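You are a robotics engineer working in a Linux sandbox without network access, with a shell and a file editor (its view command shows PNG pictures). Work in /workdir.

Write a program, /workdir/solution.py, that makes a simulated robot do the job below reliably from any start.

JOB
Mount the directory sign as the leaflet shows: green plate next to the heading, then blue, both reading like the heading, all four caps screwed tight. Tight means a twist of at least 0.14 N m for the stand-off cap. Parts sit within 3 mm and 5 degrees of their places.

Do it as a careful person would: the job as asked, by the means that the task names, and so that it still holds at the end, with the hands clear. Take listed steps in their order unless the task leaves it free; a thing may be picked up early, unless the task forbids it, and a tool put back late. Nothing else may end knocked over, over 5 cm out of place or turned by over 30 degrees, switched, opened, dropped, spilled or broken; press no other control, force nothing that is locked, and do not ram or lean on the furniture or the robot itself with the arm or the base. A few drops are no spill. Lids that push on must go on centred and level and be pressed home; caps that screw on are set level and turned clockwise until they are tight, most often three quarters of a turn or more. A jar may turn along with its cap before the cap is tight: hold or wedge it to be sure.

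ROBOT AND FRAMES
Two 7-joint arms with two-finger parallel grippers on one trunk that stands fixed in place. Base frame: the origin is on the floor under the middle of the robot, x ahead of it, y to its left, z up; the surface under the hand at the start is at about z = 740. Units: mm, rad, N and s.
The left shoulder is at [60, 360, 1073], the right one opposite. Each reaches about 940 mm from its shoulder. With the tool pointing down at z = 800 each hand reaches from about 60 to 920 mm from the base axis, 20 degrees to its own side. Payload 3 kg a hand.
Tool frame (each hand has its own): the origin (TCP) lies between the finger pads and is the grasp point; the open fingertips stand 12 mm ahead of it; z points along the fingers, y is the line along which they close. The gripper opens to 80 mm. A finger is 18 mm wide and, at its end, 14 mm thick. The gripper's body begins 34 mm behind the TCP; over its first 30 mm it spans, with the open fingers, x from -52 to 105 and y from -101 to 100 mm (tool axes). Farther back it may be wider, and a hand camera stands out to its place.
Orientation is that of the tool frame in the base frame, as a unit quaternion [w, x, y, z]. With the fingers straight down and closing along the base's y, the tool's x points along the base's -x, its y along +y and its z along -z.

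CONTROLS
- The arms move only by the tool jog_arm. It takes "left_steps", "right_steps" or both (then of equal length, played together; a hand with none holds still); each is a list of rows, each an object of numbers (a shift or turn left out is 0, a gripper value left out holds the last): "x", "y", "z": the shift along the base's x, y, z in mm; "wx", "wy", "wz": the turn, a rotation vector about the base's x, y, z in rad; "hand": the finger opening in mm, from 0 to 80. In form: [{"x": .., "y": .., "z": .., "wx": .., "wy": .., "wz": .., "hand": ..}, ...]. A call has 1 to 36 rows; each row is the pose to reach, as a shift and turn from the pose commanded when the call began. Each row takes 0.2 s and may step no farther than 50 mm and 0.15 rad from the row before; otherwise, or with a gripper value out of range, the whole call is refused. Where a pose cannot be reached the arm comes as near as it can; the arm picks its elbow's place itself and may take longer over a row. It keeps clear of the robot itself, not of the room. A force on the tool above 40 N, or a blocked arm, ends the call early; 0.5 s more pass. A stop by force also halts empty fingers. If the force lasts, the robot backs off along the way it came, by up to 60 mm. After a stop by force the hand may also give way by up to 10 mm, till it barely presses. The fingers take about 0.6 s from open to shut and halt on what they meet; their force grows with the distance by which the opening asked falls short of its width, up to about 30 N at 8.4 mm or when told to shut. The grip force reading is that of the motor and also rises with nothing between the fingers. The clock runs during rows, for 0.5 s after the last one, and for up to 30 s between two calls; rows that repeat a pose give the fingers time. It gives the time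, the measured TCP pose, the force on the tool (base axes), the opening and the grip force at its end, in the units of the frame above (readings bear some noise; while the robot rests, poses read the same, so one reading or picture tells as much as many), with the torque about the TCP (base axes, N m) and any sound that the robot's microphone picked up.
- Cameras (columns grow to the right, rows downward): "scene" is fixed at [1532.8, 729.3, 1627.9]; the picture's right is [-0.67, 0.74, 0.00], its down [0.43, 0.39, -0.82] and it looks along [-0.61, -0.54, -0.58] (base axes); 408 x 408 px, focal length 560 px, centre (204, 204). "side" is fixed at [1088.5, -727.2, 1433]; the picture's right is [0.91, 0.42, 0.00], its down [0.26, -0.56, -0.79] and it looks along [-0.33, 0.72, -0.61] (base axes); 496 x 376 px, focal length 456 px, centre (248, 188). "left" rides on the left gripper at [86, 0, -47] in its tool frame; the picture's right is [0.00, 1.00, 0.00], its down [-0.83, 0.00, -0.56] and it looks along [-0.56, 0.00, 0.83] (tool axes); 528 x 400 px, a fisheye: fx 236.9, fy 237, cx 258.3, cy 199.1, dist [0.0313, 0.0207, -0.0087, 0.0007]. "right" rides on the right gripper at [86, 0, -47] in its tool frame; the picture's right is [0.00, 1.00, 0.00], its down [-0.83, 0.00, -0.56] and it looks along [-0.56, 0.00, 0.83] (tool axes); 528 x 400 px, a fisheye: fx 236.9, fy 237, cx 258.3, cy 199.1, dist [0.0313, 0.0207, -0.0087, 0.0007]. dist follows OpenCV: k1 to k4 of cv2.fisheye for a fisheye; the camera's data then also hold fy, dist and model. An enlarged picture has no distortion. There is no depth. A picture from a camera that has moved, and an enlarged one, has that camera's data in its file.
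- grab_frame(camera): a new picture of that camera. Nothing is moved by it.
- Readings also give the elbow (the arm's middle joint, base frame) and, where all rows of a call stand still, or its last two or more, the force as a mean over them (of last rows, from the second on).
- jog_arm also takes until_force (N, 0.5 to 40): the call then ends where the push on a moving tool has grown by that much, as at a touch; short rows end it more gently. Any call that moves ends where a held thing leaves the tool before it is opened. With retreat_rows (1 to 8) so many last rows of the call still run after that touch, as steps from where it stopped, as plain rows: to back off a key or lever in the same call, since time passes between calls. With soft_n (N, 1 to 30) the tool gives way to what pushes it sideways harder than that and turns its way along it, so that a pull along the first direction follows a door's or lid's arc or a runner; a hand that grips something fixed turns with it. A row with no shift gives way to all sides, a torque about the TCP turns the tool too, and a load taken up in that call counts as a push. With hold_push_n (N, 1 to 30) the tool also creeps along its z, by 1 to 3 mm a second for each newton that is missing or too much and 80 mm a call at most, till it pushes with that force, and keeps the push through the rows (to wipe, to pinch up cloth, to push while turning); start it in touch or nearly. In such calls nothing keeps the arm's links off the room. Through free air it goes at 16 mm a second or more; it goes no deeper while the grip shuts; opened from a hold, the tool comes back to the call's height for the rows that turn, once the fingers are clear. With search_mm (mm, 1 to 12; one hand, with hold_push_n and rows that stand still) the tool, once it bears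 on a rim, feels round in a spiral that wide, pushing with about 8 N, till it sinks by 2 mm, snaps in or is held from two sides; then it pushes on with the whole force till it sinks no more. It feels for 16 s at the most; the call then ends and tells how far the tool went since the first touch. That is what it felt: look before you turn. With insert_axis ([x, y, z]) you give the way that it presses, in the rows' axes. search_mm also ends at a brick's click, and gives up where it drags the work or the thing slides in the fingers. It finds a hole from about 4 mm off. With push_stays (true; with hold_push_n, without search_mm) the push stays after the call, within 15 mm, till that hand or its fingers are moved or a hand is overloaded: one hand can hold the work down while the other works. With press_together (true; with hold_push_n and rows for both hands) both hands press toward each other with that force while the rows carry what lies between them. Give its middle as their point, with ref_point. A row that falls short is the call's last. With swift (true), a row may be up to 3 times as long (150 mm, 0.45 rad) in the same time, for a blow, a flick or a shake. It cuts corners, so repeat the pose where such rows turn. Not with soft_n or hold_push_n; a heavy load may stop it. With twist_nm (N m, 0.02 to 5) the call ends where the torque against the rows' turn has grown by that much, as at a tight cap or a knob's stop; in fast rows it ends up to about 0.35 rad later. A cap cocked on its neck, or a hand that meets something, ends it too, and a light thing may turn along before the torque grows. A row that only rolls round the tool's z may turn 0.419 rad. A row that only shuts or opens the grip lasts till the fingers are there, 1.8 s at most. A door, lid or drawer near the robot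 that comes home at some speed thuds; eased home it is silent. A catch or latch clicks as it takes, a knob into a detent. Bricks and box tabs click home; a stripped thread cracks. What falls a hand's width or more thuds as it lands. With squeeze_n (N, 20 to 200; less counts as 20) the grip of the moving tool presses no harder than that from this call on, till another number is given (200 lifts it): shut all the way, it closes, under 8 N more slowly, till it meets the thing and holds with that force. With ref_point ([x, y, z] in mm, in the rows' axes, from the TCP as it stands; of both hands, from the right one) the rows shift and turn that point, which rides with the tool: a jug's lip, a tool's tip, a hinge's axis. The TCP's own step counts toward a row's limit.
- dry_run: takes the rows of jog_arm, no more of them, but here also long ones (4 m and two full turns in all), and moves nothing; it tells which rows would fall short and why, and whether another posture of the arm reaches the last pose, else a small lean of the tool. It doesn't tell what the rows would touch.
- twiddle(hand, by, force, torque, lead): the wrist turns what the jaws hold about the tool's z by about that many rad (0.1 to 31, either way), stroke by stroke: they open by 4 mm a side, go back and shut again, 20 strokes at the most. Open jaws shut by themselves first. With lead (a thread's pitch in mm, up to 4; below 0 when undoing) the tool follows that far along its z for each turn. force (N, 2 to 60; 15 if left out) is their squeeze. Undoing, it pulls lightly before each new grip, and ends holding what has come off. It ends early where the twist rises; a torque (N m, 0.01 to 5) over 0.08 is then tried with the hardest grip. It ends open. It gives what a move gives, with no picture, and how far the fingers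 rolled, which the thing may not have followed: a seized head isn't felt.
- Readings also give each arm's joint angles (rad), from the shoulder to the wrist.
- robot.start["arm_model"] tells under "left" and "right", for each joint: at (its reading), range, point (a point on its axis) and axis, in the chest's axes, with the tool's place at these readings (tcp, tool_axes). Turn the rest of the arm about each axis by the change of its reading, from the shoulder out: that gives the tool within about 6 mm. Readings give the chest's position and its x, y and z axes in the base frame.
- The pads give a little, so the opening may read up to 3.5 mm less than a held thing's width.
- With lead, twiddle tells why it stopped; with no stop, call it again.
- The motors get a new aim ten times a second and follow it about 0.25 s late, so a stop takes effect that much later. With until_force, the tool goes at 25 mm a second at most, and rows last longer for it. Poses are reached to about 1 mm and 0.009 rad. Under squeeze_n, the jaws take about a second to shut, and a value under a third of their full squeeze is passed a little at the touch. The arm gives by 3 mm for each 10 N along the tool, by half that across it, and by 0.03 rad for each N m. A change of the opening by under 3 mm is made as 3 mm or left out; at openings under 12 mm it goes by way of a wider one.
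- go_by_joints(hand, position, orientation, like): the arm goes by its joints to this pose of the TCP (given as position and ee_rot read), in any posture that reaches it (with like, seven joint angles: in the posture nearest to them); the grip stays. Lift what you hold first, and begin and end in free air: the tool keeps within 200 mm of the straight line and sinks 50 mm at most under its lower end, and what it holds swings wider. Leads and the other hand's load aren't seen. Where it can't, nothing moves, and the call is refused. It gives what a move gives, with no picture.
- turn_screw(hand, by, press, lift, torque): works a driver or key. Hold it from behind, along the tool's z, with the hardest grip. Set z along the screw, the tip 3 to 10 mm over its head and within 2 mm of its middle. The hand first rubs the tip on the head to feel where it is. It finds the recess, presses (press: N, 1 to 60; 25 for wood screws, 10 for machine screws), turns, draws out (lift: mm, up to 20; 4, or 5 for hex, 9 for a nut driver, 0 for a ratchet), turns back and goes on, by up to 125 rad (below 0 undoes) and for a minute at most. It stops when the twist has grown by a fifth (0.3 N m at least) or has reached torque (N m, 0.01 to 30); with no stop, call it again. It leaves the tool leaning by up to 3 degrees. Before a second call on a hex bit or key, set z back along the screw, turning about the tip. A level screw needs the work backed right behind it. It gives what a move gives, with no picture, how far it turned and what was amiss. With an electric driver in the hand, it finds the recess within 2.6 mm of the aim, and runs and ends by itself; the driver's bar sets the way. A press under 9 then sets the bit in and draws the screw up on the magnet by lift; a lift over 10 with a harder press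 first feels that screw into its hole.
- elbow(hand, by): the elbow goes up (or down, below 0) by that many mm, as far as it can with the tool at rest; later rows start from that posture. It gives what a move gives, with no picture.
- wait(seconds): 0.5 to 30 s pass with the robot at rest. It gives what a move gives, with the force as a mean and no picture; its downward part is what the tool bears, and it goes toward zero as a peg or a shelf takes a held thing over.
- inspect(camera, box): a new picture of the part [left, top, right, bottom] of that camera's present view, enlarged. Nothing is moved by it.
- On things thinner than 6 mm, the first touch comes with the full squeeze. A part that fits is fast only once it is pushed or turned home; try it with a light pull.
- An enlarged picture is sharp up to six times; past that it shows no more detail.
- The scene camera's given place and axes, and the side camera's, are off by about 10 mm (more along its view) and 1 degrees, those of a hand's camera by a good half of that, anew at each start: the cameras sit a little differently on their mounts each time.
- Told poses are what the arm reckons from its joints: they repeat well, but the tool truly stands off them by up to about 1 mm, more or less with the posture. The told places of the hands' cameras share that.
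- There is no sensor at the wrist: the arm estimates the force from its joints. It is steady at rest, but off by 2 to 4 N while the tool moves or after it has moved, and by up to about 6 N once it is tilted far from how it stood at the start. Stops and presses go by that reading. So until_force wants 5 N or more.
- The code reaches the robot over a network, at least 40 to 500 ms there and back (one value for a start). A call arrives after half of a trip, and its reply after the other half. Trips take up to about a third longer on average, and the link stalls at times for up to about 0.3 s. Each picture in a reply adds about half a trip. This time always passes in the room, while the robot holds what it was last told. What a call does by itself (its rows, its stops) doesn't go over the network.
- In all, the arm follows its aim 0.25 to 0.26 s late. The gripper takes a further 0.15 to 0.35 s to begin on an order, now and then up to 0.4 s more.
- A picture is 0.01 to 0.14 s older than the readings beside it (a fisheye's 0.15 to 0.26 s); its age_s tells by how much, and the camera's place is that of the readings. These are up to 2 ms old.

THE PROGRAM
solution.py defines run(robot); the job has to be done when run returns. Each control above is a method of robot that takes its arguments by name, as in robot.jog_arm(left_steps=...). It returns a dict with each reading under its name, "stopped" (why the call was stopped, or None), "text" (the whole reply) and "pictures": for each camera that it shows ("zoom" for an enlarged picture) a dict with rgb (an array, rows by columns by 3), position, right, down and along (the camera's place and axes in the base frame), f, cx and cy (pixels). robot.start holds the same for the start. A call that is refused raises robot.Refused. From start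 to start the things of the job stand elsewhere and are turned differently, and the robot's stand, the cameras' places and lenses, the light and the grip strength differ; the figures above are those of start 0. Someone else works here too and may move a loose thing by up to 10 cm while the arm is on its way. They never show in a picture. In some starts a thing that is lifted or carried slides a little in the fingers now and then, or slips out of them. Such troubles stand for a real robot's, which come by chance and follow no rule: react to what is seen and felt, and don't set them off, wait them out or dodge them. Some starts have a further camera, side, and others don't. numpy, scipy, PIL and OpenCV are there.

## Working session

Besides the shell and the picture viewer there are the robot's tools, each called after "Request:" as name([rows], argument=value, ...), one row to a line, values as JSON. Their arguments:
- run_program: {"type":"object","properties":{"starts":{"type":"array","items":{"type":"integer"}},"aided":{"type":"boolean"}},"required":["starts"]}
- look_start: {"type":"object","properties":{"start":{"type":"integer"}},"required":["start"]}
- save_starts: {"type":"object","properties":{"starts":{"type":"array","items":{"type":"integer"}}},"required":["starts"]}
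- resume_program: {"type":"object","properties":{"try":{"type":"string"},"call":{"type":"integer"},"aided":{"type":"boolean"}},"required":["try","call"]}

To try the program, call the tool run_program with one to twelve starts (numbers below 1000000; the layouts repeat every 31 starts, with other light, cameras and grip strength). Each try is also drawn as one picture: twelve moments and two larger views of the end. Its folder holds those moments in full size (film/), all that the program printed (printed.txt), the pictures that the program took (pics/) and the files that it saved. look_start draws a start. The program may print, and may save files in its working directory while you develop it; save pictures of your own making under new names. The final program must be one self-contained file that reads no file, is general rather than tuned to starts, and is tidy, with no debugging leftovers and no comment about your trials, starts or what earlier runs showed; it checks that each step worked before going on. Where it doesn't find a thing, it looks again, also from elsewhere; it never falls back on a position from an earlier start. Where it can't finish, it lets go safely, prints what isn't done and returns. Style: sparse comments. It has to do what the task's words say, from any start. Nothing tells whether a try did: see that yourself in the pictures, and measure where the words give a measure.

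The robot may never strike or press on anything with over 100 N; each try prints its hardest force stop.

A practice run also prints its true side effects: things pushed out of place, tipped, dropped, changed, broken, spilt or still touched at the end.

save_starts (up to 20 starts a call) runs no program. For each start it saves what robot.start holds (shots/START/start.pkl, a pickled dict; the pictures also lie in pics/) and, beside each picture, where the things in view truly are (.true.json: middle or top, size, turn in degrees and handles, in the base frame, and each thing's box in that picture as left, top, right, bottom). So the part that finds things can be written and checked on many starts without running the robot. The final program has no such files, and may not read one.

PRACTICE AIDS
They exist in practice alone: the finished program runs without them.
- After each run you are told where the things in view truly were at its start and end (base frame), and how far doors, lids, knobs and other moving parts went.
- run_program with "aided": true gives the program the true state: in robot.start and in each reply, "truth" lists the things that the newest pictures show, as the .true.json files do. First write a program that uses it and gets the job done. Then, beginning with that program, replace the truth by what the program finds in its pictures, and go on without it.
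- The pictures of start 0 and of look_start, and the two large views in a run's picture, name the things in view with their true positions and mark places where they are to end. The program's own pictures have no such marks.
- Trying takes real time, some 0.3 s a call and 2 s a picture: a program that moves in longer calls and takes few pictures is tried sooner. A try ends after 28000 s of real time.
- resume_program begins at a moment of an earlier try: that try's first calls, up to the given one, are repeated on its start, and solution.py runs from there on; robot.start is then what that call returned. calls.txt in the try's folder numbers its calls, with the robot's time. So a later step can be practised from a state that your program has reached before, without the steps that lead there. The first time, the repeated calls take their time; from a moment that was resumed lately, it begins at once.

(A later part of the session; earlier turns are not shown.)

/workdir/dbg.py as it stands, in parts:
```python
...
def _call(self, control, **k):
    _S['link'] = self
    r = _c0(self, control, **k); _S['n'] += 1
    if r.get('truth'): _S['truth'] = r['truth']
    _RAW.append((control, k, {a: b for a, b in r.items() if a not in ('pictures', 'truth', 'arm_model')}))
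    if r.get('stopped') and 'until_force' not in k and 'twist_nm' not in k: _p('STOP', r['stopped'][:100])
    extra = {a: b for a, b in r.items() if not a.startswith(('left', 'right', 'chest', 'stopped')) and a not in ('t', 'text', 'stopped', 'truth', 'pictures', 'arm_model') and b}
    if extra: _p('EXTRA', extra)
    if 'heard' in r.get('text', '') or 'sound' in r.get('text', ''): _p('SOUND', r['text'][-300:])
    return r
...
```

Request:
run_program(starts=[93,94,95,96,97,101,102,106,110,111])

```text
start 93: the program ran to its end; ended at 798 s after 505 calls; force stops 0; side effects: none; picture: runs/023_start93/film.png
truly, at the start (base frame, mm): directory panel middle [662.0, -22.0, 764.0], turned 85.0 degrees; stand-off barrel middle [524.0, 340.0, 756.0], turned 65.0 degrees; stand-off barrel middle [632.0, 139.0, 749.0], turned -5.0 degrees; stand-off barrel middle [662.0, 267.0, 756.0], turned -81.0 degrees; stand-off barrel middle [763.0, 151.0, 753.0], turned -177.0 degrees; green door plate middle [654.0, -270.0, 760.0], turned -178.0 degrees; blue door plate middle [658.0, -366.0, 760.0], turned -178.0 degrees; stand-off cap middle [858.0, 197.0, 747.0], turned 45.0 degrees; stand-off cap middle [855.0, 268.0, 747.0], turned -27.0 degrees; stand-off cap middle [724.0, 200.0, 753.0], turned -8.0 degrees; stand-off cap middle [698.0, 286.0, 753.0], turned 91.0 degrees; stand-off board middle [653.0, 285.0, 743.0], turned 91.0 degrees; directory leaflet middle [381.0, 13.0, 873.0], turned 91.0 degrees; plate board middle [656.0, -318.0, 749.0], turned 92.0 degrees
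truly, at the end (base frame, mm): directory panel middle [660.0, -23.0, 764.0], turned 85.0 degrees; stand-off barrel middle [708.0, -134.0, 767.0], turned 75.0 degrees; stand-off barrel middle [727.0, 80.0, 767.0], turned 32.0 degrees; stand-off barrel middle [651.0, 87.0, 767.0], turned -90.0 degrees; stand-off barrel middle [633.0, -129.0, 767.0], turned -174.0 degrees; green door plate middle [642.0, -20.0, 779.0], turned 85.0 degrees; blue door plate middle [718.0, -28.0, 779.0], turned 85.0 degrees; stand-off cap middle [632.0, -129.0, 789.0], turned 34.0 degrees; stand-off cap middle [651.0, 86.0, 789.0], turned -36.0 degrees; stand-off cap middle [727.0, 80.0, 789.0], turned -16.0 degrees; stand-off cap middle [708.0, -135.0, 789.0], turned 85.0 degrees; printed yellow t-shirt middle [679.0, -563.0, 772.0], its own corners (two of the hem, then the upper outer ends) [[674.0, -484.0, 741.0], [683.0, -556.0, 741.0], [581.0, -613.0, 741.0], [756.0, -509.0, 741.0]], the middle of its top edge [657.0, -647.0, 745.0], 20% lying open; plate board middle [656.0, -318.0, 749.0], turned 92.0 degrees; stand-off board middle [653.0, 285.0, 743.0], turned 91.0 degrees
Trouble in mounting a barrel: the barrel is not where it was.
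The sign is mounted.

start 94: the program ran to its end; ended at 734 s after 444 calls; force stops 0; side effects: none; picture: runs/023_start94/film.png
truly, at the start (base frame, mm): directory panel middle [632.0, -9.0, 764.0], turned -92.0 degrees; stand-off barrel middle [625.0, -263.0, 756.0], turned 179.0 degrees; stand-off barrel middle [810.0, -324.0, 753.0], turned -140.0 degrees; stand-off barrel middle [774.0, -275.0, 756.0], turned -14.0 degrees; stand-off barrel middle [681.0, -376.0, 756.0], turned 14.0 degrees; green door plate middle [650.0, 227.0, 760.0], turned 0.0 degrees; blue door plate middle [650.0, 323.0, 760.0], turned 0.0 degrees; stand-off cap middle [412.0, -226.0, 747.0], turned -158.0 degrees; stand-off cap middle [355.0, -242.0, 747.0], turned -92.0 degrees; stand-off cap middle [619.0, -213.0, 753.0], turned -17.0 degrees; stand-off cap middle [605.0, -335.0, 753.0], turned -90.0 degrees; plate board middle [650.0, 275.0, 749.0], turned -90.0 degrees; stand-off board middle [650.0, -335.0, 743.0], turned -90.0 degrees; directory leaflet middle [917.0, -25.0, 873.0], turned -91.0 degrees; printed yellow t-shirt middle [621.0, 513.0, 772.0], its own corners (two of the hem, then the upper outer ends) [[625.0, 434.0, 741.0], [617.0, 506.0, 741.0], [719.0, 562.0, 741.0], [544.0, 458.0, 741.0]], the middle of its top edge [643.0, 597.0, 745.0], 20% lying open
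truly, at the end (base frame, mm): directory panel middle [629.0, -11.0, 764.0], turned -92.0 degrees; stand-off barrel middle [568.0, -117.0, 767.0], turned 180.0 degrees; stand-off barrel middle [650.0, 97.0, 767.0], turned -145.0 degrees; stand-off barrel middle [574.0, 99.0, 767.0], turned -13.0 degrees; stand-off barrel middle [644.0, -119.0, 767.0], turned 20.0 degrees; green door plate middle [647.0, -11.0, 779.0], turned -91.0 degrees; blue door plate middle [571.0, -9.0, 779.0], turned -92.0 degrees; stand-off cap middle [650.0, 97.0, 789.0], turned -165.0 degrees; stand-off cap middle [568.0, -117.0, 789.0], turned -97.0 degrees; stand-off cap middle [644.0, -119.0, 789.0], turned -4.0 degrees; stand-off cap middle [574.0, 99.0, 789.0], turned -108.0 degrees; printed yellow t-shirt middle [621.0, 513.0, 772.0], its own corners (two of the hem, then the upper outer ends) [[625.0, 434.0, 741.0], [617.0, 506.0, 741.0], [719.0, 562.0, 741.0], [544.0, 458.0, 741.0]], the middle of its top edge [643.0, 597.0, 745.0], 20% lying open; stand-off board middle [650.0, -335.0, 743.0], turned -90.0 degrees
The sign is mounted.

start 95: the program ran to its end; ended at 1076 s after 699 calls; force stops 2, the hardest at 40 N; side effects: none; picture: runs/023_start95/film.png
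truly, at the start (base frame, mm): directory panel middle [673.0, -13.0, 764.0], turned 95.0 degrees; stand-off barrel middle [566.0, 283.0, 756.0], turned -44.0 degrees; stand-off barrel middle [642.0, 227.0, 756.0], turned 162.0 degrees; stand-off barrel middle [713.0, 251.0, 756.0], turned 120.0 degrees; stand-off barrel middle [533.0, 334.0, 756.0], turned -80.0 degrees; green door plate middle [652.0, -280.0, 760.0], turned -180.0 degrees; blue door plate middle [652.0, -376.0, 760.0], turned -180.0 degrees; stand-off cap middle [917.0, 169.0, 747.0], turned 158.0 degrees; stand-off cap middle [873.0, 268.0, 747.0], turned 142.0 degrees; stand-off cap middle [691.0, 177.0, 753.0], turned 24.0 degrees; stand-off cap middle [669.0, 314.0, 753.0], turned 37.0 degrees; directory leaflet middle [382.0, -34.0, 873.0], turned 88.0 degrees; plate board middle [652.0, -328.0, 749.0], turned 90.0 degrees; stand-off board middle [650.0, 285.0, 743.0], turned 90.0 degrees
truly, at the end (base frame, mm): directory panel middle [675.0, -13.0, 764.0], turned 95.0 degrees; stand-off barrel middle [723.0, 99.0, 767.0], turned -43.0 degrees; stand-off barrel middle [648.0, 94.0, 767.0], turned 164.0 degrees; stand-off barrel middle [665.0, -122.0, 767.0], turned 105.0 degrees; stand-off barrel middle [742.0, -116.0, 767.0], turned -59.0 degrees; green door plate middle [656.0, -13.0, 779.0], turned 95.0 degrees; blue door plate middle [733.0, -8.0, 779.0], turned 95.0 degrees; stand-off cap middle [648.0, 93.0, 789.0], turned -162.0 degrees; stand-off cap middle [666.0, -122.0, 789.0], turned 133.0 degrees; stand-off cap middle [741.0, -116.0, 789.0], turned 18.0 degrees; stand-off cap middle [723.0, 100.0, 789.0], turned 28.0 degrees; printed yellow t-shirt middle [679.0, -563.0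, 772.0], its own corners (two of the hem, then the upper outer ends) [[675.0, -484.0, 741.0], [683.0, -556.0, 741.0], [581.0, -612.0, 741.0], [756.0, -508.0, 741.0]], the middle of its top edge [657.0, -647.0, 745.0], 20% lying open; plate board middle [652.0, -328.0, 749.0], turned 90.0 degrees; stand-off board middle [650.0, 285.0, 743.0], turned 90.0 degrees
Trouble in finding the things: the panel's studs are not to be seen clearly.
Trouble in screwing on a cap: it is not seen to be done.
Trouble in screwing on a cap: the cap is not on its stud.
Trouble in screwing on a cap: the cap is not on its stud.
The sign is mounted.

start 96: the program ran to its end; ended at 683 s after 439 calls; force stops 1, the hardest at 40 N; side effects: none; picture: runs/023_start96/film.png
truly, at the start (base frame, mm): directory panel middle [619.0, 92.0, 764.0], turned -4.0 degrees; stand-off barrel middle [592.0, -240.0, 756.0], turned 17.0 degrees; stand-off barrel middle [663.0, -123.0, 756.0], turned -114.0 degrees; stand-off barrel middle [707.0, -192.0, 756.0], turned -54.0 degrees; stand-off barrel middle [656.0, -238.0, 756.0], turned -58.0 degrees; green door plate middle [650.0, 327.0, 760.0], turned 0.0 degrees; blue door plate middle [650.0, 423.0, 760.0], turned 0.0 degrees; stand-off cap middle [569.0, -125.0, 753.0], turned 125.0 degrees; stand-off cap middle [442.0, -177.0, 747.0], turned 101.0 degrees; stand-off cap middle [615.0, -121.0, 753.0], turned 58.0 degrees; stand-off cap middle [596.0, -178.0, 753.0], turned 137.0 degrees; stand-off board middle [650.0, -235.0, 743.0], turned -90.0 degrees; plate board middle [650.0, 375.0, 749.0], turned -90.0 degrees; directory leaflet middle [910.0, 70.0, 873.0], turned -90.0 degrees
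truly, at the end (base frame, mm): directory panel middle [613.0, 88.0, 764.0], turned -4.0 degrees; stand-off barrel middle [502.0, 38.0, 767.0], turned 18.0 degrees; stand-off barrel middle [507.0, 114.0, 767.0], turned -121.0 degrees; green door plate middle [615.0, 106.0, 779.0], turned -4.0 degrees; blue door plate middle [610.0, 30.0, 779.0], turned -4.0 degrees; stand-off cap middle [722.0, 99.0, 789.0], turned 122.0 degrees; stand-off cap middle [502.0, 38.0, 789.0], turned 92.0 degrees; stand-off cap middle [717.0, 23.0, 789.0], turned 45.0 degrees; stand-off cap middle [507.0, 114.0, 789.0], turned 121.0 degrees; printed yellow t-shirt middle [621.0, 613.0, 772.0], its own corners (two of the hem, then the upper outer ends) [[625.0, 534.0, 741.0], [617.0, 606.0, 741.0], [719.0, 662.0, 741.0], [544.0, 558.0, 741.0]], the middle of its top edge [643.0, 697.0, 745.0], 20% lying open; plate board middle [650.0, 375.0, 749.0], turned -90.0 degrees
Trouble in mounting a barrel: the barrel is not where it was.
The sign is mounted.

start 97: the program ran to its end; ended at 1033 s after 504 calls; force stops 0; side effects: none; picture: runs/023_start97/film.png
truly, at the start (base frame, mm): directory panel middle [725.0, 29.0, 764.0], turned 85.0 degrees; stand-off barrel middle [752.0, 267.0, 756.0], turned -67.0 degrees; stand-off barrel middle [600.0, 414.0, 756.0], turned 100.0 degrees; stand-off barrel middle [659.0, 329.0, 756.0], turned -28.0 degrees; stand-off barrel middle [557.0, 354.0, 756.0], turned -111.0 degrees; green door plate middle [715.0, -217.0, 760.0], turned 180.0 degrees; blue door plate middle [714.0, -313.0, 760.0], turned 180.0 degrees; stand-off cap middle [849.0, 268.0, 753.0], turned 48.0 degrees; stand-off cap middle [856.0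, 321.0, 751.0], turned -80.0 degrees; stand-off cap middle [729.0, 212.0, 753.0], turned -83.0 degrees; stand-off cap middle [729.0, 382.0, 753.0], turned -19.0 degrees; directory leaflet middle [440.0, 30.0, 873.0], turned 90.0 degrees; plate board middle [715.0, -265.0, 749.0], turned 90.0 degrees; stand-off board middle [700.0, 335.0, 743.0], turned 90.0 degrees
truly, at the end (base frame, mm): directory panel middle [722.0, 25.0, 764.0], turned 85.0 degrees; stand-off barrel middle [712.0, 134.0, 767.0], turned -61.0 degrees; stand-off barrel middle [788.0, 129.0, 767.0], turned 97.0 degrees; stand-off barrel middle [695.0, -81.0, 767.0], turned -37.0 degrees; stand-off barrel middle [771.0, -87.0, 767.0], turned -132.0 degrees; green door plate middle [703.0, 27.0, 779.0], turned 86.0 degrees; blue door plate middle [779.0, 20.0, 779.0], turned 86.0 degrees; stand-off cap middle [695.0, -81.0, 789.0], turned 43.0 degrees; stand-off cap middle [712.0, 135.0, 789.0], turned -31.0 degrees; stand-off cap middle [788.0, 129.0, 789.0], turned -99.0 degrees; stand-off cap middle [771.0, -87.0, 789.0], turned -26.0 degrees; printed yellow t-shirt middle [729.0, -513.0, 772.0], its own corners (two of the hem, then the upper outer ends) [[725.0, -434.0, 741.0], [733.0, -506.0, 741.0], [631.0, -562.0, 741.0], [806.0, -458.0, 741.0]], the middle of its top edge [707.0, -597.0, 745.0], 20% lying open
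Trouble in screwing on a cap: what was held has slipped out.
The sign is mounted.

start 101: the program ran to its end; ended at 866 s after 500 calls; force stops 0; side effects: none; picture: runs/023_start101/film.png
truly, at the start (base frame, mm): directory panel middle [551.0, 67.0, 764.0], turned -92.0 degrees; stand-off barrel middle [747.0, -112.0, 756.0], turned 104.0 degrees; stand-off barrel middle [796.0, -296.0, 756.0], turned 55.0 degrees; stand-off barrel middle [684.0, -289.0, 756.0], turned -139.0 degrees; stand-off barrel middle [792.0, -203.0, 756.0], turned 87.0 degrees; green door plate middle [643.0, 312.0, 760.0], turned 0.0 degrees; blue door plate middle [643.0, 408.0, 760.0], turned 0.0 degrees; stand-off cap middle [567.0, -123.0, 753.0], turned -19.0 degrees; stand-off cap middle [412.0, -172.0, 747.0], turned 105.0 degrees; stand-off cap middle [605.0, -165.0, 753.0], turned -90.0 degrees; stand-off cap middle [605.0, -235.0, 753.0], turned -90.0 degrees; plate board middle [643.0, 360.0, 749.0], turned -90.0 degrees; stand-off board middle [650.0, -235.0, 743.0], turned -90.0 degrees; directory leaflet middle [917.0, 81.0, 873.0], turned -89.0 degrees
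truly, at the end (base frame, mm): directory panel middle [549.0, 60.0, 764.0], turned -92.0 degrees; stand-off barrel middle [495.0, 170.0, 767.0], turned 101.0 degrees; stand-off barrel middle [572.0, 168.0, 767.0], turned 56.0 degrees; stand-off barrel middle [488.0, -46.0, 767.0], turned -146.0 degrees; stand-off barrel middle [563.0, -48.0, 767.0], turned 7.0 degrees; green door plate middle [568.0, 59.0, 779.0], turned -92.0 degrees; blue door plate middle [491.0, 63.0, 779.0], turned -92.0 degrees; stand-off cap middle [564.0, -48.0, 789.0], turned -32.0 degrees; stand-off cap middle [488.0, -46.0, 789.0], turned 95.0 degrees; stand-off cap middle [571.0, 167.0, 789.0], turned -104.0 degrees; stand-off cap middle [495.0, 170.0, 789.0], turned -58.0 degrees; printed yellow t-shirt middle [621.0, 613.0, 772.0], its own corners (two of the hem, then the upper outer ends) [[625.0, 534.0, 741.0], [617.0, 606.0, 741.0], [719.0, 662.0, 741.0], [544.0, 558.0, 741.0]], the middle of its top edge [643.0, 697.0, 745.0], 20% lying open; plate board middle [643.0, 360.0, 749.0], turned -90.0 degrees
Trouble in mounting a barrel: what was held has slipped out.
Trouble in mounting a barrel: no barrel is found that can be taken.
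The sign is mounted.

start 102: the program ran to its end; ended at 1127 s after 626 calls; force stops 0; side effects: none; picture: runs/023_start102/film.png
truly, at the start (base frame, mm): directory panel middle [739.0, -46.0, 764.0], turned 163.0 degrees; stand-off barrel middle [653.0, 345.0, 756.0], turned -49.0 degrees; stand-off barrel middle [590.0, 245.0, 756.0], turned -155.0 degrees; stand-off barrel middle [846.0, 149.0, 753.0], turned -75.0 degrees; stand-off barrel middle [616.0, 167.0, 756.0], turned 151.0 degrees; green door plate middle [716.0, -278.0, 760.0], turned 178.0 degrees; blue door plate middle [712.0, -374.0, 760.0], turned 178.0 degrees; stand-off cap middle [785.0, 184.0, 753.0], turned 110.0 degrees; stand-off cap middle [832.0, 278.0, 753.0], turned -95.0 degrees; stand-off cap middle [722.0, 241.0, 753.0], turned 59.0 degrees; stand-off cap middle [716.0, 375.0, 753.0], turned -103.0 degrees; directory leaflet middle [432.0, -11.0, 873.0], turned 89.0 degrees; plate board middle [714.0, -326.0, 749.0], turned 88.0 degrees; stand-off board middle [700.0, 285.0, 743.0], turned 90.0 degrees
truly, at the end (base frame, mm): directory panel middle [700.0, -34.0, 764.0], turned 110.0 degrees; stand-off barrel middle [718.0, 87.0, 767.0], turned -112.0 degrees; stand-off barrel middle [720.0, -142.0, 767.0], turned 155.0 degrees; stand-off barrel middle [791.0, -117.0, 767.0], turned -9.0 degrees; stand-off barrel middle [646.0, 62.0, 767.0], turned 76.0 degrees; green door plate middle [683.0, -42.0, 779.0], turned 110.0 degrees; blue door plate middle [754.0, -15.0, 779.0], turned 110.0 degrees; stand-off cap middle [720.0, -142.0, 789.0], turned 104.0 degrees; stand-off cap middle [646.0, 61.0, 789.0], turned -107.0 degrees; stand-off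 cap middle [791.0, -116.0, 789.0], turned 58.0 degrees; stand-off cap middle [717.0, 87.0, 789.0], turned -109.0 degrees
Trouble in mounting a barrel: the stud is not where it was.
The sign is mounted.

start 106: the program ran to its end; ended at 1010 s after 512 calls; force stops 0; side effects: none; picture: runs/023_start106/film.png
truly, at the start (base frame, mm): directory panel middle [778.0, -110.0, 764.0], turned 93.0 degrees; stand-off barrel middle [646.0, 84.0, 756.0], turned 162.0 degrees; stand-off barrel middle [758.0, 244.0, 756.0], turned -162.0 degrees; stand-off barrel middle [648.0, 271.0, 756.0], turned -93.0 degrees; stand-off barrel middle [758.0, 77.0, 756.0], turned -153.0 degrees; green door plate middle [754.0, -370.0, 760.0], turned -179.0 degrees; blue door plate middle [756.0, -466.0, 760.0], turned -179.0 degrees; stand-off cap middle [901.0, 91.0, 753.0], turned 14.0 degrees; stand-off cap middle [855.0, 161.0, 753.0], turned -152.0 degrees; stand-off cap middle [800.0, 116.0, 753.0], turned 91.0 degrees; stand-off cap middle [780.0, 202.0, 753.0], turned -120.0 degrees; directory leaflet middle [482.0, -113.0, 873.0], turned 88.0 degrees; plate board middle [755.0, -418.0, 749.0], turned 91.0 degrees; stand-off board middle [754.0, 185.0, 743.0], turned 91.0 degrees
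truly, at the end (base frame, mm): directory panel middle [729.0, -122.0, 764.0], turned 110.0 degrees; stand-off barrel middle [749.0, -229.0, 767.0], turned 177.0 degrees; stand-off barrel middle [747.0, 0.0, 767.0], turned -161.0 degrees; stand-off barrel middle [821.0, -204.0, 767.0], turned -80.0 degrees; stand-off barrel middle [676.0, -27.0, 767.0], turned -135.0 degrees; green door plate middle [712.0, -129.0, 779.0], turned 110.0 degrees; blue door plate middle [784.0, -103.0, 779.0], turned 110.0 degrees; stand-off cap middle [749.0, -230.0, 789.0], turned -98.0 degrees; stand-off cap middle [675.0, -27.0, 789.0], turned -164.0 degrees; stand-off cap middle [820.0, -204.0, 789.0], turned 67.0 degrees; stand-off cap middle [747.0, -1.0, 789.0], turned -128.0 degrees; directory leaflet middle [482.0, -113.0, 873.0], turned 88.0 degrees
The sign is mounted.

start 110: the program ran to its end; ended at 944 s after 548 calls; force stops 0; side effects: none; picture: runs/023_start110/film.png
truly, at the start (base frame, mm): directory panel middle [676.0, -128.0, 764.0], turned -81.0 degrees; stand-off barrel middle [601.0, 68.0, 756.0], turned 165.0 degrees; stand-off barrel middle [564.0, 110.0, 756.0], turned -26.0 degrees; stand-off barrel middle [637.0, 253.0, 756.0], turned 174.0 degrees; stand-off barrel middle [568.0, 228.0, 756.0], turned -124.0 degrees; green door plate middle [713.0, -380.0, 760.0], turned -179.0 degrees; blue door plate middle [715.0, -476.0, 760.0], turned -179.0 degrees; stand-off cap middle [825.0, 93.0, 753.0], turned -88.0 degrees; stand-off cap middle [820.0, 172.0, 753.0], turned 77.0 degrees; stand-off cap middle [763.0, 63.0, 753.0], turned -164.0 degrees; stand-off cap middle [759.0, 143.0, 753.0], turned -27.0 degrees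; stand-off board middle [703.0, 173.0, 743.0], turned 89.0 degrees; plate board middle [714.0, -428.0, 749.0], turned 91.0 degrees; directory leaflet middle [440.0, -120.0, 873.0], turned 90.0 degrees; printed yellow t-shirt middle [729.0, -663.0, 772.0], its own corners (two of the hem, then the upper outer ends) [[724.0, -584.0, 741.0], [733.0, -656.0, 741.0], [631.0, -713.0, 741.0], [806.0, -609.0, 741.0]], the middle of its top edge [707.0, -747.0, 745.0], 20% lying open
truly, at the end (base frame, mm): directory panel middle [696.0, -129.0, 764.0], turned -87.0 degrees; stand-off barrel middle [645.0, -240.0, 767.0], turned 144.0 degrees; stand-off barrel middle [721.0, -236.0, 767.0], turned -17.0 degrees; stand-off barrel middle [709.0, -20.0, 767.0], turned 170.0 degrees; stand-off barrel middle [633.0, -24.0, 767.0], turned -126.0 degrees; green door plate middle [715.0, -127.0, 779.0], turned -87.0 degrees; blue door plate middle [639.0, -131.0, 779.0], turned -87.0 degrees; stand-off cap middle [644.0, -240.0, 789.0], turned -85.0 degrees; stand-off cap middle [632.0, -24.0, 789.0], turned 58.0 degrees; stand-off cap middle [720.0, -235.0, 789.0], turned -177.0 degrees; stand-off cap middle [708.0, -20.0, 789.0], turned -41.0 degrees; directory leaflet middle [440.0, -120.0, 873.0], turned 90.0 degrees
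Trouble in mounting a barrel: what was held has slipped out.
Trouble in mounting a barrel: what was held has slipped out.
The sign is mounted.

start 111: the program ran to its end; ended at 838 s after 522 calls; force stops 0; side effects: none; picture: runs/023_start111/film.png
truly, at the start (base frame, mm): directory panel middle [652.0, 70.0, 764.0], turned 105.0 degrees; stand-off barrel middle [787.0, -137.0, 756.0], turned 16.0 degrees; stand-off barrel middle [642.0, -273.0, 756.0], turned 88.0 degrees; stand-off barrel middle [766.0, -200.0, 756.0], turned 5.0 degrees; stand-off barrel middle [752.0, -276.0, 756.0], turned 151.0 degrees; green door plate middle [650.0, 327.0, 760.0], turned 0.0 degrees; blue door plate middle [650.0, 423.0, 760.0], turned 0.0 degrees; stand-off cap middle [558.0, -192.0, 753.0], turned -90.0 degrees; stand-off cap middle [515.0, -231.0, 753.0], turned -112.0 degrees; stand-off cap middle [622.0, -128.0, 753.0], turned 11.0 degrees; stand-off cap middle [605.0, -235.0, 753.0], turned -90.0 degrees; stand-off board middle [650.0, -235.0, 743.0], turned -90.0 degrees; plate board middle [650.0, 375.0, 749.0], turned -90.0 degrees; directory leaflet middle [922.0, 89.0, 873.0], turned -90.0 degrees
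truly, at the end (base frame, mm): directory panel middle [652.0, 68.0, 764.0], turned 105.0 degrees; stand-off barrel middle [663.0, -41.0, 767.0], turned 16.0 degrees; stand-off barrel middle [680.0, 188.0, 767.0], turned 84.0 degrees; stand-off barrel middle [607.0, 168.0, 767.0], turned 12.0 degrees; stand-off barrel middle [736.0, -21.0, 767.0], turned 149.0 degrees; green door plate middle [635.0, 63.0, 779.0], turned 105.0 degrees; blue door plate middle [709.0, 84.0, 779.0], turned 105.0 degrees; stand-off cap middle [663.0, -41.0, 789.0], turned -104.0 degrees; stand-off cap middle [680.0, 187.0, 789.0], turned -124.0 degrees; stand-off cap middle [736.0, -21.0, 789.0], turned 3.0 degrees; stand-off cap middle [606.0, 168.0, 789.0], turned -67.0 degrees; printed yellow t-shirt middle [621.0, 613.0, 772.0], its own corners (two of the hem, then the upper outer ends) [[625.0, 534.0, 741.0], [617.0, 606.0, 741.0], [719.0, 662.0, 741.0], [544.0, 558.0, 741.0]], the middle of its top edge [643.0, 697.0, 745.0], 20% lying open; plate board middle [650.0, 375.0, 749.0], turned -90.0 degrees
Trouble in mounting a barrel: the barrel is not where it was.
Trouble in mounting the green plate: what is held does not go down.
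The sign is mounted.
```

```bash
cd /workdir && for s in 95 96 101 102 111 93; do echo "== $s"; grep -n -B4 -A1 -E "STOP|Trouble" runs/023_start$s/trace.txt | grep -v stroke | cut -c1-190; done | head -150
```

```text
== 95
1-  [14 t20] #0 find_panel [0, 1, 2, 3, 4, 5] [670.53  -5.52 756.8 ] yaw 95.61 tilt 0.0  (2.6s)
2-  [14 t20] #1 find_leaflet [0, 1, 2, 3, 4, 5] [474.62 -31.   741.  ] yaw -1.57 tilt 0.0  (4.2s)
3-  [24 t40] #2 fit_mount [3, 4, 5] mount [-6.07 -2.76 11.42 -0.11  0.23  0.32] panel [672.39 -14.07 756.8 ] 95.64 (0.8s)
4-  [36 t64] #3 fit_mount [0, 1, 2] MISS the panel's studs are not to be seen clearly
5:Trouble in finding the things: the panel's studs are not to be seen clearly.
6-  [53 t86] #4 find_panel [18, 19, 20, 21, 22, 23] [670.22 -12.   756.8 ] yaw 95.50 tilt 0.0  (2.2s)
--
587-  [532 t788] slips_round True [32.8, 21.2, 21.2, 21.0, 20.6, 20.8, 21.2, 21.2, 21.2, 21.0, 20.6, 20.8, 21.2, 21.2] g 29.4  
588-  [533 t789] EXTRA {'stops so far': '2, the hardest at 40 N'}
589-  [534 t790] EXTRA {'stops so far': '2, the hardest at 40 N'}
590-  [535 t790] sees_on_stud cap 0 False panel [674.46 -12.16 756.8 ]
591:Trouble in screwing on a cap: it is not seen to be done.
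592-  [536 t792] EXTRA {'stops so far': '2, the hardest at 40 N'}
--
607-  [553 t829] EXTRA {'stops so far': '2, the hardest at 40 N'}
608-  [554 t831] EXTRA {'stops so far': '2, the hardest at 40 N'}
609-  [555 t833] EXTRA {'stops so far': '2, the hardest at 40 N'}
610-  [556 t833] sees_on_stud cap 0 False panel [664.63 -14.59 756.8 ]
611:Trouble in screwing on a cap: the cap is not on its stud.
612-  [557 t834] EXTRA {'stops so far': '2, the hardest at 40 N'}
--
629-  [576 t881] EXTRA {'stops so far': '2, the hardest at 40 N'}
630-  [577 t883] EXTRA {'stops so far': '2, the hardest at 40 N'}
631-  [578 t884] EXTRA {'stops so far': '2, the hardest at 40 N'}
632-  [579 t884] sees_on_stud cap 0 False panel [663.95 -14.43 756.8 ]
633:Trouble in screwing on a cap: the cap is not on its stud.
634-  [580 t886] EXTRA {'stops so far': '2, the hardest at 40 N'}
== 96
18-  [50 t94] #17 find_part [24] barrel [ 706.01 -192.44  756.  ] tilt 0.0 m 0.86  (0.4s)
19-  [52 t98] #18 find_part [25] None (0.4s)
20-  [53 t98] #19 find_part [26] barrel [ 662.69 -124.29  756.  ] tilt 0.0 m 0.88  (0.4s)
21-  [55 t101] #20 find_part [27] None (0.3s)
22:Trouble in mounting a barrel: the barrel is not where it was.
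23-  [70 t120] #21 find_panel [28, 29, 30, 31, 32, 33] [617.94  91.93 756.8 ] yaw -3.52 tilt 0.0  (2.5s)
== 101
33-  [78 t147] sees_on_stud barrel 3 True panel [551.88  65.36 756.8 ]
34-  [80 t151] #25 find_part [32] barrel [ 791.73 -202.98  756.  ] tilt 0.0 m 0.82  (0.3s)
35-  [82 t155] lower short 0.7 right [ 791.8 -202.8  762. ] yaw 0.00 F [-1.  -1.5  0.6] op 28.7 g 0.0
36-  [83 t156] grip right [ 791.7 -202.8  761.7] yaw 0.00 F [-1.1 -1.5  0.3] op 18.4 g 27.7
37:  [85 t159] STOP stopped in row 9 (right hand): the held thing left the tool; the commanded pose is now the measured 
38:Trouble in mounting a barrel: what was held has slipped out.
39-  [100 t180] #26 find_panel [33, 34, 35, 36, 37, 38] [550.47  65.67 756.8 ] yaw -92.08 tilt 0.0  (2.4s)
--
66-  [145 t289] #50 find_held [56] barrel [572.87 172.47 815.4 ] tilt 1.0 m 0.87  (0.2s)
67-  [145 t289] #51 find_stud [56] [572.37 173.43 788.8 ] shift [-0.01  0.49  0.  ] m 0.86 (0.0s)
68-  [147 t293] lower short 0.4 right [572.2 174.1 774.7] yaw 0.34 F [ 0.3 -0.8 -1. ] op 17.7 g 27.8
69-  [150 t295] sees_on_stud barrel 0 True panel [550.04  66.33 756.8 ]
70:Trouble in mounting a barrel: no barrel is found that can be taken.
71-  [166 t318] #52 find_panel [58, 59, 60, 61, 62, 63] [551.41  66.12 756.8 ] yaw -92.28 tilt 0.0  (2.5s)
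== 102
39-  [97 t172] #27 find_leaflet [33, 34, 35, 36, 37, 38] [528.75 -10.79 741.  ] yaw -0.51 tilt 0.0  (3.9s)
40-  [97 t172] #28 find_boards [33, 34, 35, 36, 37, 38] [array([700., 284.]), array([ 713., -327.])] (2.6s)
41-  [97 t172] DRAG [0, 2, 'green', 'blue', 2, 0, 3, 1] right 3 [ 10.   -17.32   0.  ] tilt 0.0 expect (756.6-63.8j) 162.4
42-  [100 t192] #29 find_stud [39] MISS the stud is not where it was
43:Trouble in mounting a barrel: the stud is not where it was.
44-  [115 t213] #30 find_panel [40, 41, 42, 43, 44, 45] [745.58 -46.95 756.8 ] yaw 161.69 tilt 0.0  (2.4s)
== 111
17-  [48 t92] #16 find_part [23] barrel [ 750.89 -275.11  756.  ] tilt 0.0 m 0.90  (0.4s)
18-  [50 t95] #17 find_part [24] barrel [ 765.29 -200.    756.  ] tilt 0.0 m 0.78  (0.3s)
19-  [51 t95] #18 find_part [25] barrel [ 785.89 -136.86  756.  ] tilt 0.0 m 0.82  (0.4s)
20-  [53 t98] #19 find_part [26] None (0.3s)
21:Trouble in mounting a barrel: the barrel is not where it was.
22-  [68 t117] #20 find_panel [27, 28, 29, 30, 31, 32] [650.31  69.78 756.8 ] yaw 105.62 tilt 0.0  (2.4s)
--
82-  [179 t303] #51 measure_plate [59] [634.88  64.77 810.16] yaw 105.24 tilt 0.3  (0.0s)
83-  [181 t305] lower short 13.9 left [628.6  84.9 789.8] yaw -1.30 F [ 0.1 -0.8  0. ] op 53.5 g 25.5
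84-  [183 t306] #52 measure_plate [60] [634.57  64.55 809.81] yaw 105.26 tilt 0.9  (0.0s)
85-  [185 t308] lower short 13.4 left [629.   79.5 789.7] yaw -1.30 F [-0.2  0.5 -0.5] op 53.5 g 25.1
86:Trouble in mounting the green plate: what is held does not go down.
87-  [188 t314] #53 measure_plate [61] [647.59 326.56 791.37] yaw -0.37 tilt 3.8  (0.0s)
== 93
33-  [74 t129] #26 find_stud [32] [653.28  87.51 788.8 ] shift [-1.44 -0.59  0.  ] m 0.94 (0.0s)
34-  [76 t132] lower short 0.6 left [655.2  87.5 773.4] yaw -2.22 F [-1.5 -0.6 -0.7] op 17.6 g 34.2
35-  [79 t134] sees_on_stud barrel 1 True panel [661.5  -20.94 756.8 ]
36-  [81 t140] #27 find_part [34] None (0.3s)
37:Trouble in mounting a barrel: the barrel is not where it was.
38-  [96 t160] #28 find_panel [35, 36, 37, 38, 39, 40] [659.41 -22.1  756.8 ] yaw 83.99 tilt 0.0  (2.4s)
```

```bash
cd /workdir && sed -i "s/not a.startswith(('left', 'right', 'chest', 'stopped'))/not a.startswith(('left', 'right', 'chest', 'stop'))/" dbg.py; for s in 95 96; do echo "== $s"; grep -v -E "stroke|grip " runs/023_start$s/trace.txt | awk '/EXTRA/{k=$0; sub(/.*EXTRA/,"",k); if(k==last)next; last=k} {print}' | grep -B5 -A3 EXTRA | cut -c1-190; done; echo; grep -v -E "EXTRA|stroke|grip " runs/023_start95/trace.txt | sed -n '/^  \[53[0-9] /,/^  \[6[0-9][0-9] /p' | cut -c1-170
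```

```text
== 95
  [115 t195] #34 find_held [50] barrel [644.4   91.83 817.46] tilt 0.3 m 0.79  (0.3s)
  [115 t195] #35 find_stud [50] [644.97  91.12 788.8 ] shift [0.58 0.19 0.  ] m 0.89 (0.0s)
  [117 t198] lower short 30.2 left [640.   90.8 803.6] yaw 0.54 F [-1.3  0.1  1.9] op 18.2 g 29.1
  [119 t199] #36 find_held [51] barrel [644.98  91.29 817.89] tilt 0.3 m 0.78  (0.2s)
  [119 t199] #37 find_stud [51] [644.72  91.1  788.8 ] shift [-0.25 -0.02  0.  ] m 0.90 (0.0s)
  [121 t201] EXTRA {'stops so far': '1, the hardest at 40 N'}
  [121 t201] lower short 30.0 left [641.5  89.4 803.5] yaw 0.53 F [-3.3  0.   4.7] op 18.2 g 29.3
  [123 t203] #38 find_held [52] barrel [644.62  91.04 817.9 ] tilt 0.3 m 0.79  (0.2s)
  [123 t203] #39 find_stud [52] [644.6   91.32 788.8 ] shift [-0.12  0.22  0.  ] m 0.89 (0.0s)
--
  [140 t226] #43 find_held [56] barrel [ 667.24 -124.28  816.47] tilt 2.2 m 0.76  (0.2s)
  [140 t226] #44 find_stud [56] [ 664.93 -123.9   788.8 ] shift [0.87 0.3  0.  ] m 0.86 (0.0s)
  [142 t228] lower short 29.9 left [ 661.5 -124.1  803.6] yaw 0.29 F [-0.1 -0.8  2.3] op 18.4 g 28.3
  [144 t230] #45 find_held [57] barrel [ 665.2  -123.41  817.78] tilt 0.4 m 0.75  (0.3s)
  [144 t230] #46 find_stud [57] [ 664.69 -124.21  788.8 ] shift [-0.24 -0.3   0.  ] m 0.85 (0.0s)
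  [146 t232] EXTRA {'stops so far': '2, the hardest at 40 N'}
  [146 t232] lower short 29.8 left [ 659.6 -124.7  803.7] yaw 0.29 F [-0.3  0.2  2. ] op 18.4 g 29.1
  [148 t234] #47 find_held [58] barrel [ 664.31 -124.52  818.56] tilt 0.5 m 0.76  (0.2s)
  [148 t234] #48 find_stud [58] [ 664.86 -123.97  788.8 ] shift [0.17 0.24 0.  ] m 0.86 (0.0s)
== 96
  [99 t182] lower short 0.7 right [507.2  41.7 772.9] yaw 0.02 F [-0.3 -0.7  1.5] op 18.3 g 36.0
  [102 t184] sees_on_stud barrel 2 True panel [618.91  92.27 756.8 ]
  [104 t189] #36 find_part [42] barrel [ 707.13 -192.68  756.  ] tilt 0.0 m 0.84  (0.3s)
  [106 t192] lower short 0.7 right [ 707.4 -193.   760.8] yaw 0.00 F [-0.3  0.2  0.2] op 29.4 g 0.0
  [110 t198] #37 find_held [43] barrel [ 543.41 -186.88  792.84] tilt 0.3 m 0.92  (0.2s)
  [111 t201] EXTRA {'stops so far': '1, the hardest at 40 N'}
  [111 t201] lower short 2.5 right [ 543.8 -186.6  761.1] yaw 0.00 F [-0.5 -0.8  0.6] op 18.3 g 35.8
  [114 t203] #38 find_part [44] barrel [ 542.33 -187.07  756.  ] tilt 0.0 m 0.92  (0.3s)
  [117 t213] #39 find_part [45] barrel [ 541.83 -188.31  756.  ] tilt 0.0 m 0.91  (0.3s)

  [532 t788] slips_round True [32.8, 21.2, 21.2, 21.0, 20.6, 20.8, 21.2, 21.2, 21.2, 21.0, 20.6, 20.8, 21.2, 21.2] g 29.4  
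  [535 t790] sees_on_stud cap 0 False panel [674.46 -12.16 756.8 ]
Trouble in screwing on a cap: it is not seen to be done.
  [550 t810] #116 find_panel [118, 119, 120, 121, 122, 123] [664.63 -14.59 756.8 ] yaw 94.73 tilt 0.0  (2.4s)
  [550 t810] #117 find_leaflet [118, 119, 120, 121, 122, 123] [468.82 -38.22 741.  ] yaw -2.56 tilt 0.0  (3.6s)
  [550 t810] #118 find_boards [118, 119, 120, 121, 122, 123] [array([645., 283.]), array([ 650., -330.])] (2.4s)
  [552 t822] sees_on_stud cap 0 False panel [664.63 -14.59 756.8 ]
  [552 t822] #119 find_blobs [118, 119, 120, 121, 122, 123] [(902, 164), (464, -241), (773, 164), (779, 389), (494, 389), (503, 164), (464, 188), (443, 191), (467, -169),
  [556 t833] sees_on_stud cap 0 False panel [664.63 -14.59 756.8 ]
Trouble in screwing on a cap: the cap is not on its stud.
  [572 t858] #120 find_panel [126, 127, 128, 129, 130, 131] [663.95 -14.43 756.8 ] yaw 94.76 tilt 0.0  (2.0s)
  [572 t858] #121 find_leaflet [126, 127, 128, 129, 130, 131] [467.95 -37.45 741.  ] yaw -2.37 tilt 0.0  (3.7s)
  [572 t858] #122 find_boards [126, 127, 128, 129, 130, 131] [array([644., 284.]), array([ 650., -330.])] (2.4s)
  [575 t874] sees_on_stud cap 0 False panel [663.95 -14.43 756.8 ]
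  [575 t874] #123 find_blobs [126, 127, 128, 129, 130, 131] [(905, 164), (464, -232), (446, 182), (779, 389), (770, 167), (497, 389), (716, 131), (500, 167), (773, -118),
  [579 t884] sees_on_stud cap 0 False panel [663.95 -14.43 756.8 ]
Trouble in screwing on a cap: the cap is not on its stud.
  [595 t909] #124 find_panel [134, 135, 136, 137, 138, 139] [666.09 -14.58 756.8 ] yaw 95.27 tilt 0.0  (2.4s)
  [595 t909] #125 find_leaflet [134, 135, 136, 137, 138, 139] [468.39 -37.92 741.  ] yaw -2.44 tilt 0.0  (3.8s)
  [595 t909] #126 find_boards [134, 135, 136, 137, 138, 139] [array([644., 283.]), array([ 651., -330.])] (2.5s)
  [598 t925] sees_on_stud cap 0 True panel [673.38 -12.92 756.8 ]
  [602 t938] #127 find_part [141] cap [917.82 168.37 747.  ] tilt 0.0 m 0.92  (0.3s)
```

```bash
cd /workdir && sed -n '70,100p' runs/023_start111/trace.txt | cut -c1-170; cat t27.py
```

```text
  [155 t281] #45 measure_plate [53] [636.19  65.88 810.86] yaw 104.47 tilt 0.3  (0.0s)
  [157 t284] lower short 14.0 left [629.9  84.4 790.4] yaw -1.30 F [-0.4  0.7  1.4] op 53.5 g 24.8
  [159 t285] #46 measure_plate [54] [635.01  65.44 809.9 ] yaw 105.45 tilt 1.0  (0.0s)
  [161 t287] lower short 13.6 left [628.8  85.  790.3] yaw -1.29 F [ 0.4 -0.8 -0.1] op 53.5 g 24.9
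  [163 t288] #47 measure_plate [55] [635.36  65.24 810.31] yaw 105.04 tilt 1.4  (0.0s)
  [165 t291] lower short 13.7 left [629.3  81.6 790.1] yaw -1.30 F [ 0.8  0.6 -1.2] op 53.5 g 24.9
  [167 t292] #48 measure_plate [56] [635.28  64.93 810.15] yaw 105.12 tilt 0.4  (0.0s)
  [169 t294] lower short 13.8 left [629.2  82.6 790.1] yaw -1.30 F [ 0.2  0.  -0.5] op 53.5 g 24.5
  [171 t296] #49 measure_plate [57] [634.8   64.76 810.72] yaw 105.13 tilt 0.6  (0.0s)
  [173 t298] lower short 14.0 left [630.5  83.2 790. ] yaw -1.30 F [-0.9  0.8  1.2] op 53.5 g 24.8
  [175 t299] #50 measure_plate [58] [634.66  64.5  810.26] yaw 105.17 tilt 0.4  (0.0s)
  [177 t301] lower short 13.6 left [627.6  82.1 789.7] yaw -1.30 F [-0.1 -0.4  1.7] op 53.5 g 24.9
  [179 t303] #51 measure_plate [59] [634.88  64.77 810.16] yaw 105.24 tilt 0.3  (0.0s)
  [181 t305] lower short 13.9 left [628.6  84.9 789.8] yaw -1.30 F [ 0.1 -0.8  0. ] op 53.5 g 25.5
  [183 t306] #52 measure_plate [60] [634.57  64.55 809.81] yaw 105.26 tilt 0.9  (0.0s)
  [185 t308] lower short 13.4 left [629.   79.5 789.7] yaw -1.30 F [-0.2  0.5 -0.5] op 53.5 g 25.1
Trouble in mounting the green plate: what is held does not go down.
  [188 t314] #53 measure_plate [61] [647.59 326.56 791.37] yaw -0.37 tilt 3.8  (0.0s)
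  [190 t316] #54 measure_plate [62] [650.55 325.46 789.9 ] yaw -0.30 tilt 1.1  (0.0s)
  [192 t318] lower short 3.2 left [673.2 326.1 759.2] yaw -3.13 F [-0.6 -0.7  0.3] op 53.5 g 24.6
  [208 t342] #55 find_panel [63, 64, 65, 66, 67, 68] [650.07  70.34 756.8 ] yaw 105.40 tilt 0.0  (2.4s)
  [208 t342] #56 find_leaflet [63, 64, 65, 66, 67, 68] [826.41  88.85 741.  ] yaw -179.97 tilt 0.0  (3.4s)
  [208 t342] #57 find_boards [63, 64, 65, 66, 67, 68] [array([ 650., -235.]), array([650., 376.])] (2.5s)
  [210 t354] sees_mounted False
  [210 t354] #58 find_plate [63, 64, 65, 66, 67, 68] [649.33 326.04 760.68] yaw 0.39 tilt 1.0  (2.3s)
  [210 t354] #59 turn_to_read [63, 64, 65, 66, 67, 68] [649.33 326.04 760.68] yaw 0.39 tilt 1.0  (0.0s)
  [210 t354] #60 find_plate [63, 64, 65, 66, 67, 68] [649.71 423.54 760.54] yaw 0.51 tilt 1.1  (2.3s)
  [210 t354] #61 turn_to_read [63, 64, 65, 66, 67, 68] [649.71 423.54 760.54] yaw 0.51 tilt 1.1  (0.0s)
  [210 t354] #62 find_blobs [63, 64, 65, 66, 67, 68] [(554, -193), (605, -235), (515, -232), (620, -127), (761, -46), (995, -127), (509, -340), (776, -115), (845, -133), 
  [215 t372] measure_panel [653.    69.07 756.8 ] 105.16 
  [219 t381] #63 measure_plate [72] [651.15 324.85 759.63] yaw 0.18 tilt 0.2  (0.0s)
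from dev import *
import sys
L=Log(sys.argv[1]); ids=[int(a) for a in sys.argv[2:]]
ims=[]
for i in ids:
    v=L.view(i); ims.append(L.V[i]['pic']['rgb']); print(i,v.eye,v.tool[0],v.size)
sheet(ims,min(len(ims),3),w=520,labels=ids)
```

```bash
cd /workdir && grep -h fit_mount runs/023_start*/trace.txt | cut -c1-150; echo; grep -E "find_panel|find_leaflet|measure_panel" runs/023_start95/trace.txt | cut -c1-130 | head; python3 t27.py 023_start95 12 13 14 15 16 17
```

```text
  [24 t42] #2 fit_mount [3, 4, 5] mount [-2.69  1.13 -5.    0.56 -0.24 -0.15] panel [551.6   65.87 756.8 ] -91.74 (0.6s)
  [37 t69] #3 fit_mount [0, 1, 2] mount [ 2.08  2.24 -5.75 -0.14 -0.22  0.36] panel [549.83  63.79 756.8 ] -92.21 (0.8s)
  [24 t41] #2 fit_mount [3, 4, 5] mount [-3.65  4.27 22.8  -0.19  0.23  0.3 ] panel [739.08 -46.43 756.8 ] 163.01 (0.8s)
  [36 t66] #3 fit_mount [0, 1, 2] mount [-5.62  3.44  0.07  0.24  0.51  0.6 ] panel [739.57 -47.3  756.8 ] 163.28 (0.7s)
  [24 t45] #2 fit_mount [3, 4, 5] mount [-8.99 -0.01 -9.8  -0.04 -0.49 -0.55] panel [ 777.79 -110.41  756.8 ] 93.08 (0.7s)
  [36 t74] #3 fit_mount [0, 1, 2] mount [-1.43 -4.85  4.33  0.06  0.69 -0.01] panel [ 776.66 -111.19  756.8 ] 92.70 (0.8s)
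  [24 t38] #2 fit_mount [3, 4, 5] mount [-0.9   3.61  8.42 -0.35 -0.12 -0.03] panel [ 675.68 -127.48  756.8 ] -80.86 (0.8s)
  [37 t64] #3 fit_mount [0, 1, 2] mount [-7.11 -0.17  3.97  0.06  0.27 -1.14] panel [ 678.87 -128.48  756.8 ] -80.27 (0.8s)
  [24 t39] #2 fit_mount [3, 4, 5] mount [ 0.17 -4.44 -9.81  0.13  0.43 -0.27] panel [651.    69.84 756.8 ] 105.59 (0.8s)
  [37 t64] #3 fit_mount [0, 1, 2] mount [ 1.9  -5.96 -0.68 -0.08  0.1  -0.45] panel [653.28  69.11 756.8 ] 105.25 (0.5s)
  [24 t40] #2 fit_mount [3, 4, 5] mount [-0.01  1.87  1.94 -0.04 -0.04 -0.25] panel [662.2  -22.14 756.8 ] 84.37 (0.8s)
  [37 t64] #3 fit_mount [0, 1, 2] mount [ -2.27   4.32 -10.49   0.06  -0.19   0.5 ] panel [660.04 -22.23 756.8 ] 84.10 (0.5s)
  [25 t41] #2 fit_mount [3, 4, 5] mount [ 3.55 -2.08 -8.98  0.39 -0.05  0.46] panel [631.27  -9.65 756.8 ] -91.74 (0.8s)
  [38 t67] #3 fit_mount [0, 1, 2] mount [-1.71  0.31 -5.3   0.07 -0.11  0.03] panel [630.92  -9.64 756.8 ] -91.79 (0.8s)
  [24 t40] #2 fit_mount [3, 4, 5] mount [-6.07 -2.76 11.42 -0.11  0.23  0.32] panel [672.39 -14.07 756.8 ] 95.64 (0.8s)
  [36 t64] #3 fit_mount [0, 1, 2] MISS the panel's studs are not to be seen clearly
  [64 t106] #6 fit_mount [21, 22, 23] mount [-5.6  -2.9  11.41 -0.13  0.04  0.57] panel [672.81 -14.04 756.8 ] 95.32 (0.8s)
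  [77 t131] #7 fit_mount [18, 19, 20] mount [-3.53  6.25 -9.34  1.67 -0.58  0.03] panel [672.75 -14.64 756.8 ] 95.26 (0.9s)
  [25 t40] #2 fit_mount [3, 4, 5] mount [-0.46  3.25  1.06  0.49 -0.02 -0.65] panel [619.21  92.15 756.8 ] -3.40 (0.7s)
  [38 t65] #3 fit_mount [0, 1, 2] mount [-2.26 -0.26 -3.96  0.82  0.17 -0.02] panel [618.11  90.65 756.8 ] -3.51 (0.7s)
  [24 t52] #2 fit_mount [3, 4, 5] mount [ 1.43  0.15 -1.71 -0.53 -0.02  0.13] panel [725.03  28.06 756.8 ] 85.06 (0.6s)
  [35 t79] #3 fit_mount [0, 1, 2] mount [ 8.26  0.75 -5.18  0.34  0.1  -0.29] panel [724.02  27.76 756.8 ] 85.51 (0.8s)

  [14 t20] #0 find_panel [0, 1, 2, 3, 4, 5] [670.53  -5.52 756.8 ] yaw 95.61 tilt 0.0  (2.6s)
  [14 t20] #1 find_leaflet [0, 1, 2, 3, 4, 5] [474.62 -31.   741.  ] yaw -1.57 tilt 0.0  (4.2s)
  [53 t86] #4 find_panel [18, 19, 20, 21, 22, 23] [670.22 -12.   756.8 ] yaw 95.50 tilt 0.0  (2.2s)
  [53 t86] #5 find_leaflet [18, 19, 20, 21, 22, 23] [477.38 -38.69 741.  ] yaw -1.96 tilt 0.0  (4.0s)
  [77 t131] #8 find_leaflet [18, 19, 20, 21, 22, 23] [467.81 -37.23 741.  ] yaw -2.50 tilt 0.0  (3.6s)
  [208 t323] measure_panel [671.17 -14.14 756.8 ] 95.28 
  [228 t354] measure_panel [671.88 -14.69 756.8 ] 95.25 
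  [550 t810] #116 find_panel [118, 119, 120, 121, 122, 123] [664.63 -14.59 756.8 ] yaw 94.73 tilt 0.0  (2.4s)
  [550 t810] #117 find_leaflet [118, 119, 120, 121, 122, 123] [468.82 -38.22 741.  ] yaw -2.56 tilt 0.0  (3.6s)
  [572 t858] #120 find_panel [126, 127, 128, 129, 130, 131] [663.95 -14.43 756.8 ] yaw 94.76 tilt 0.0  (2.0s)
12 [726.6 114.3 877. ] [644.1  91.6 829.9] [528 400]
13 [726.7 114.3 877. ] [644.1  91.6 829.9] [528 528]
14 [614.2 170.9 877.6] [643.8  91.4 830.4] [528 400]
15 [614.2 170.9 877.6] [643.8  91.4 830.4] [528 528]
16 [566.7  54.9 877.1] [644.3  91.9 830. ] [528 400]
17 [566.7  54.9 877.1] [644.3  91.9 830. ] [528 528]
```

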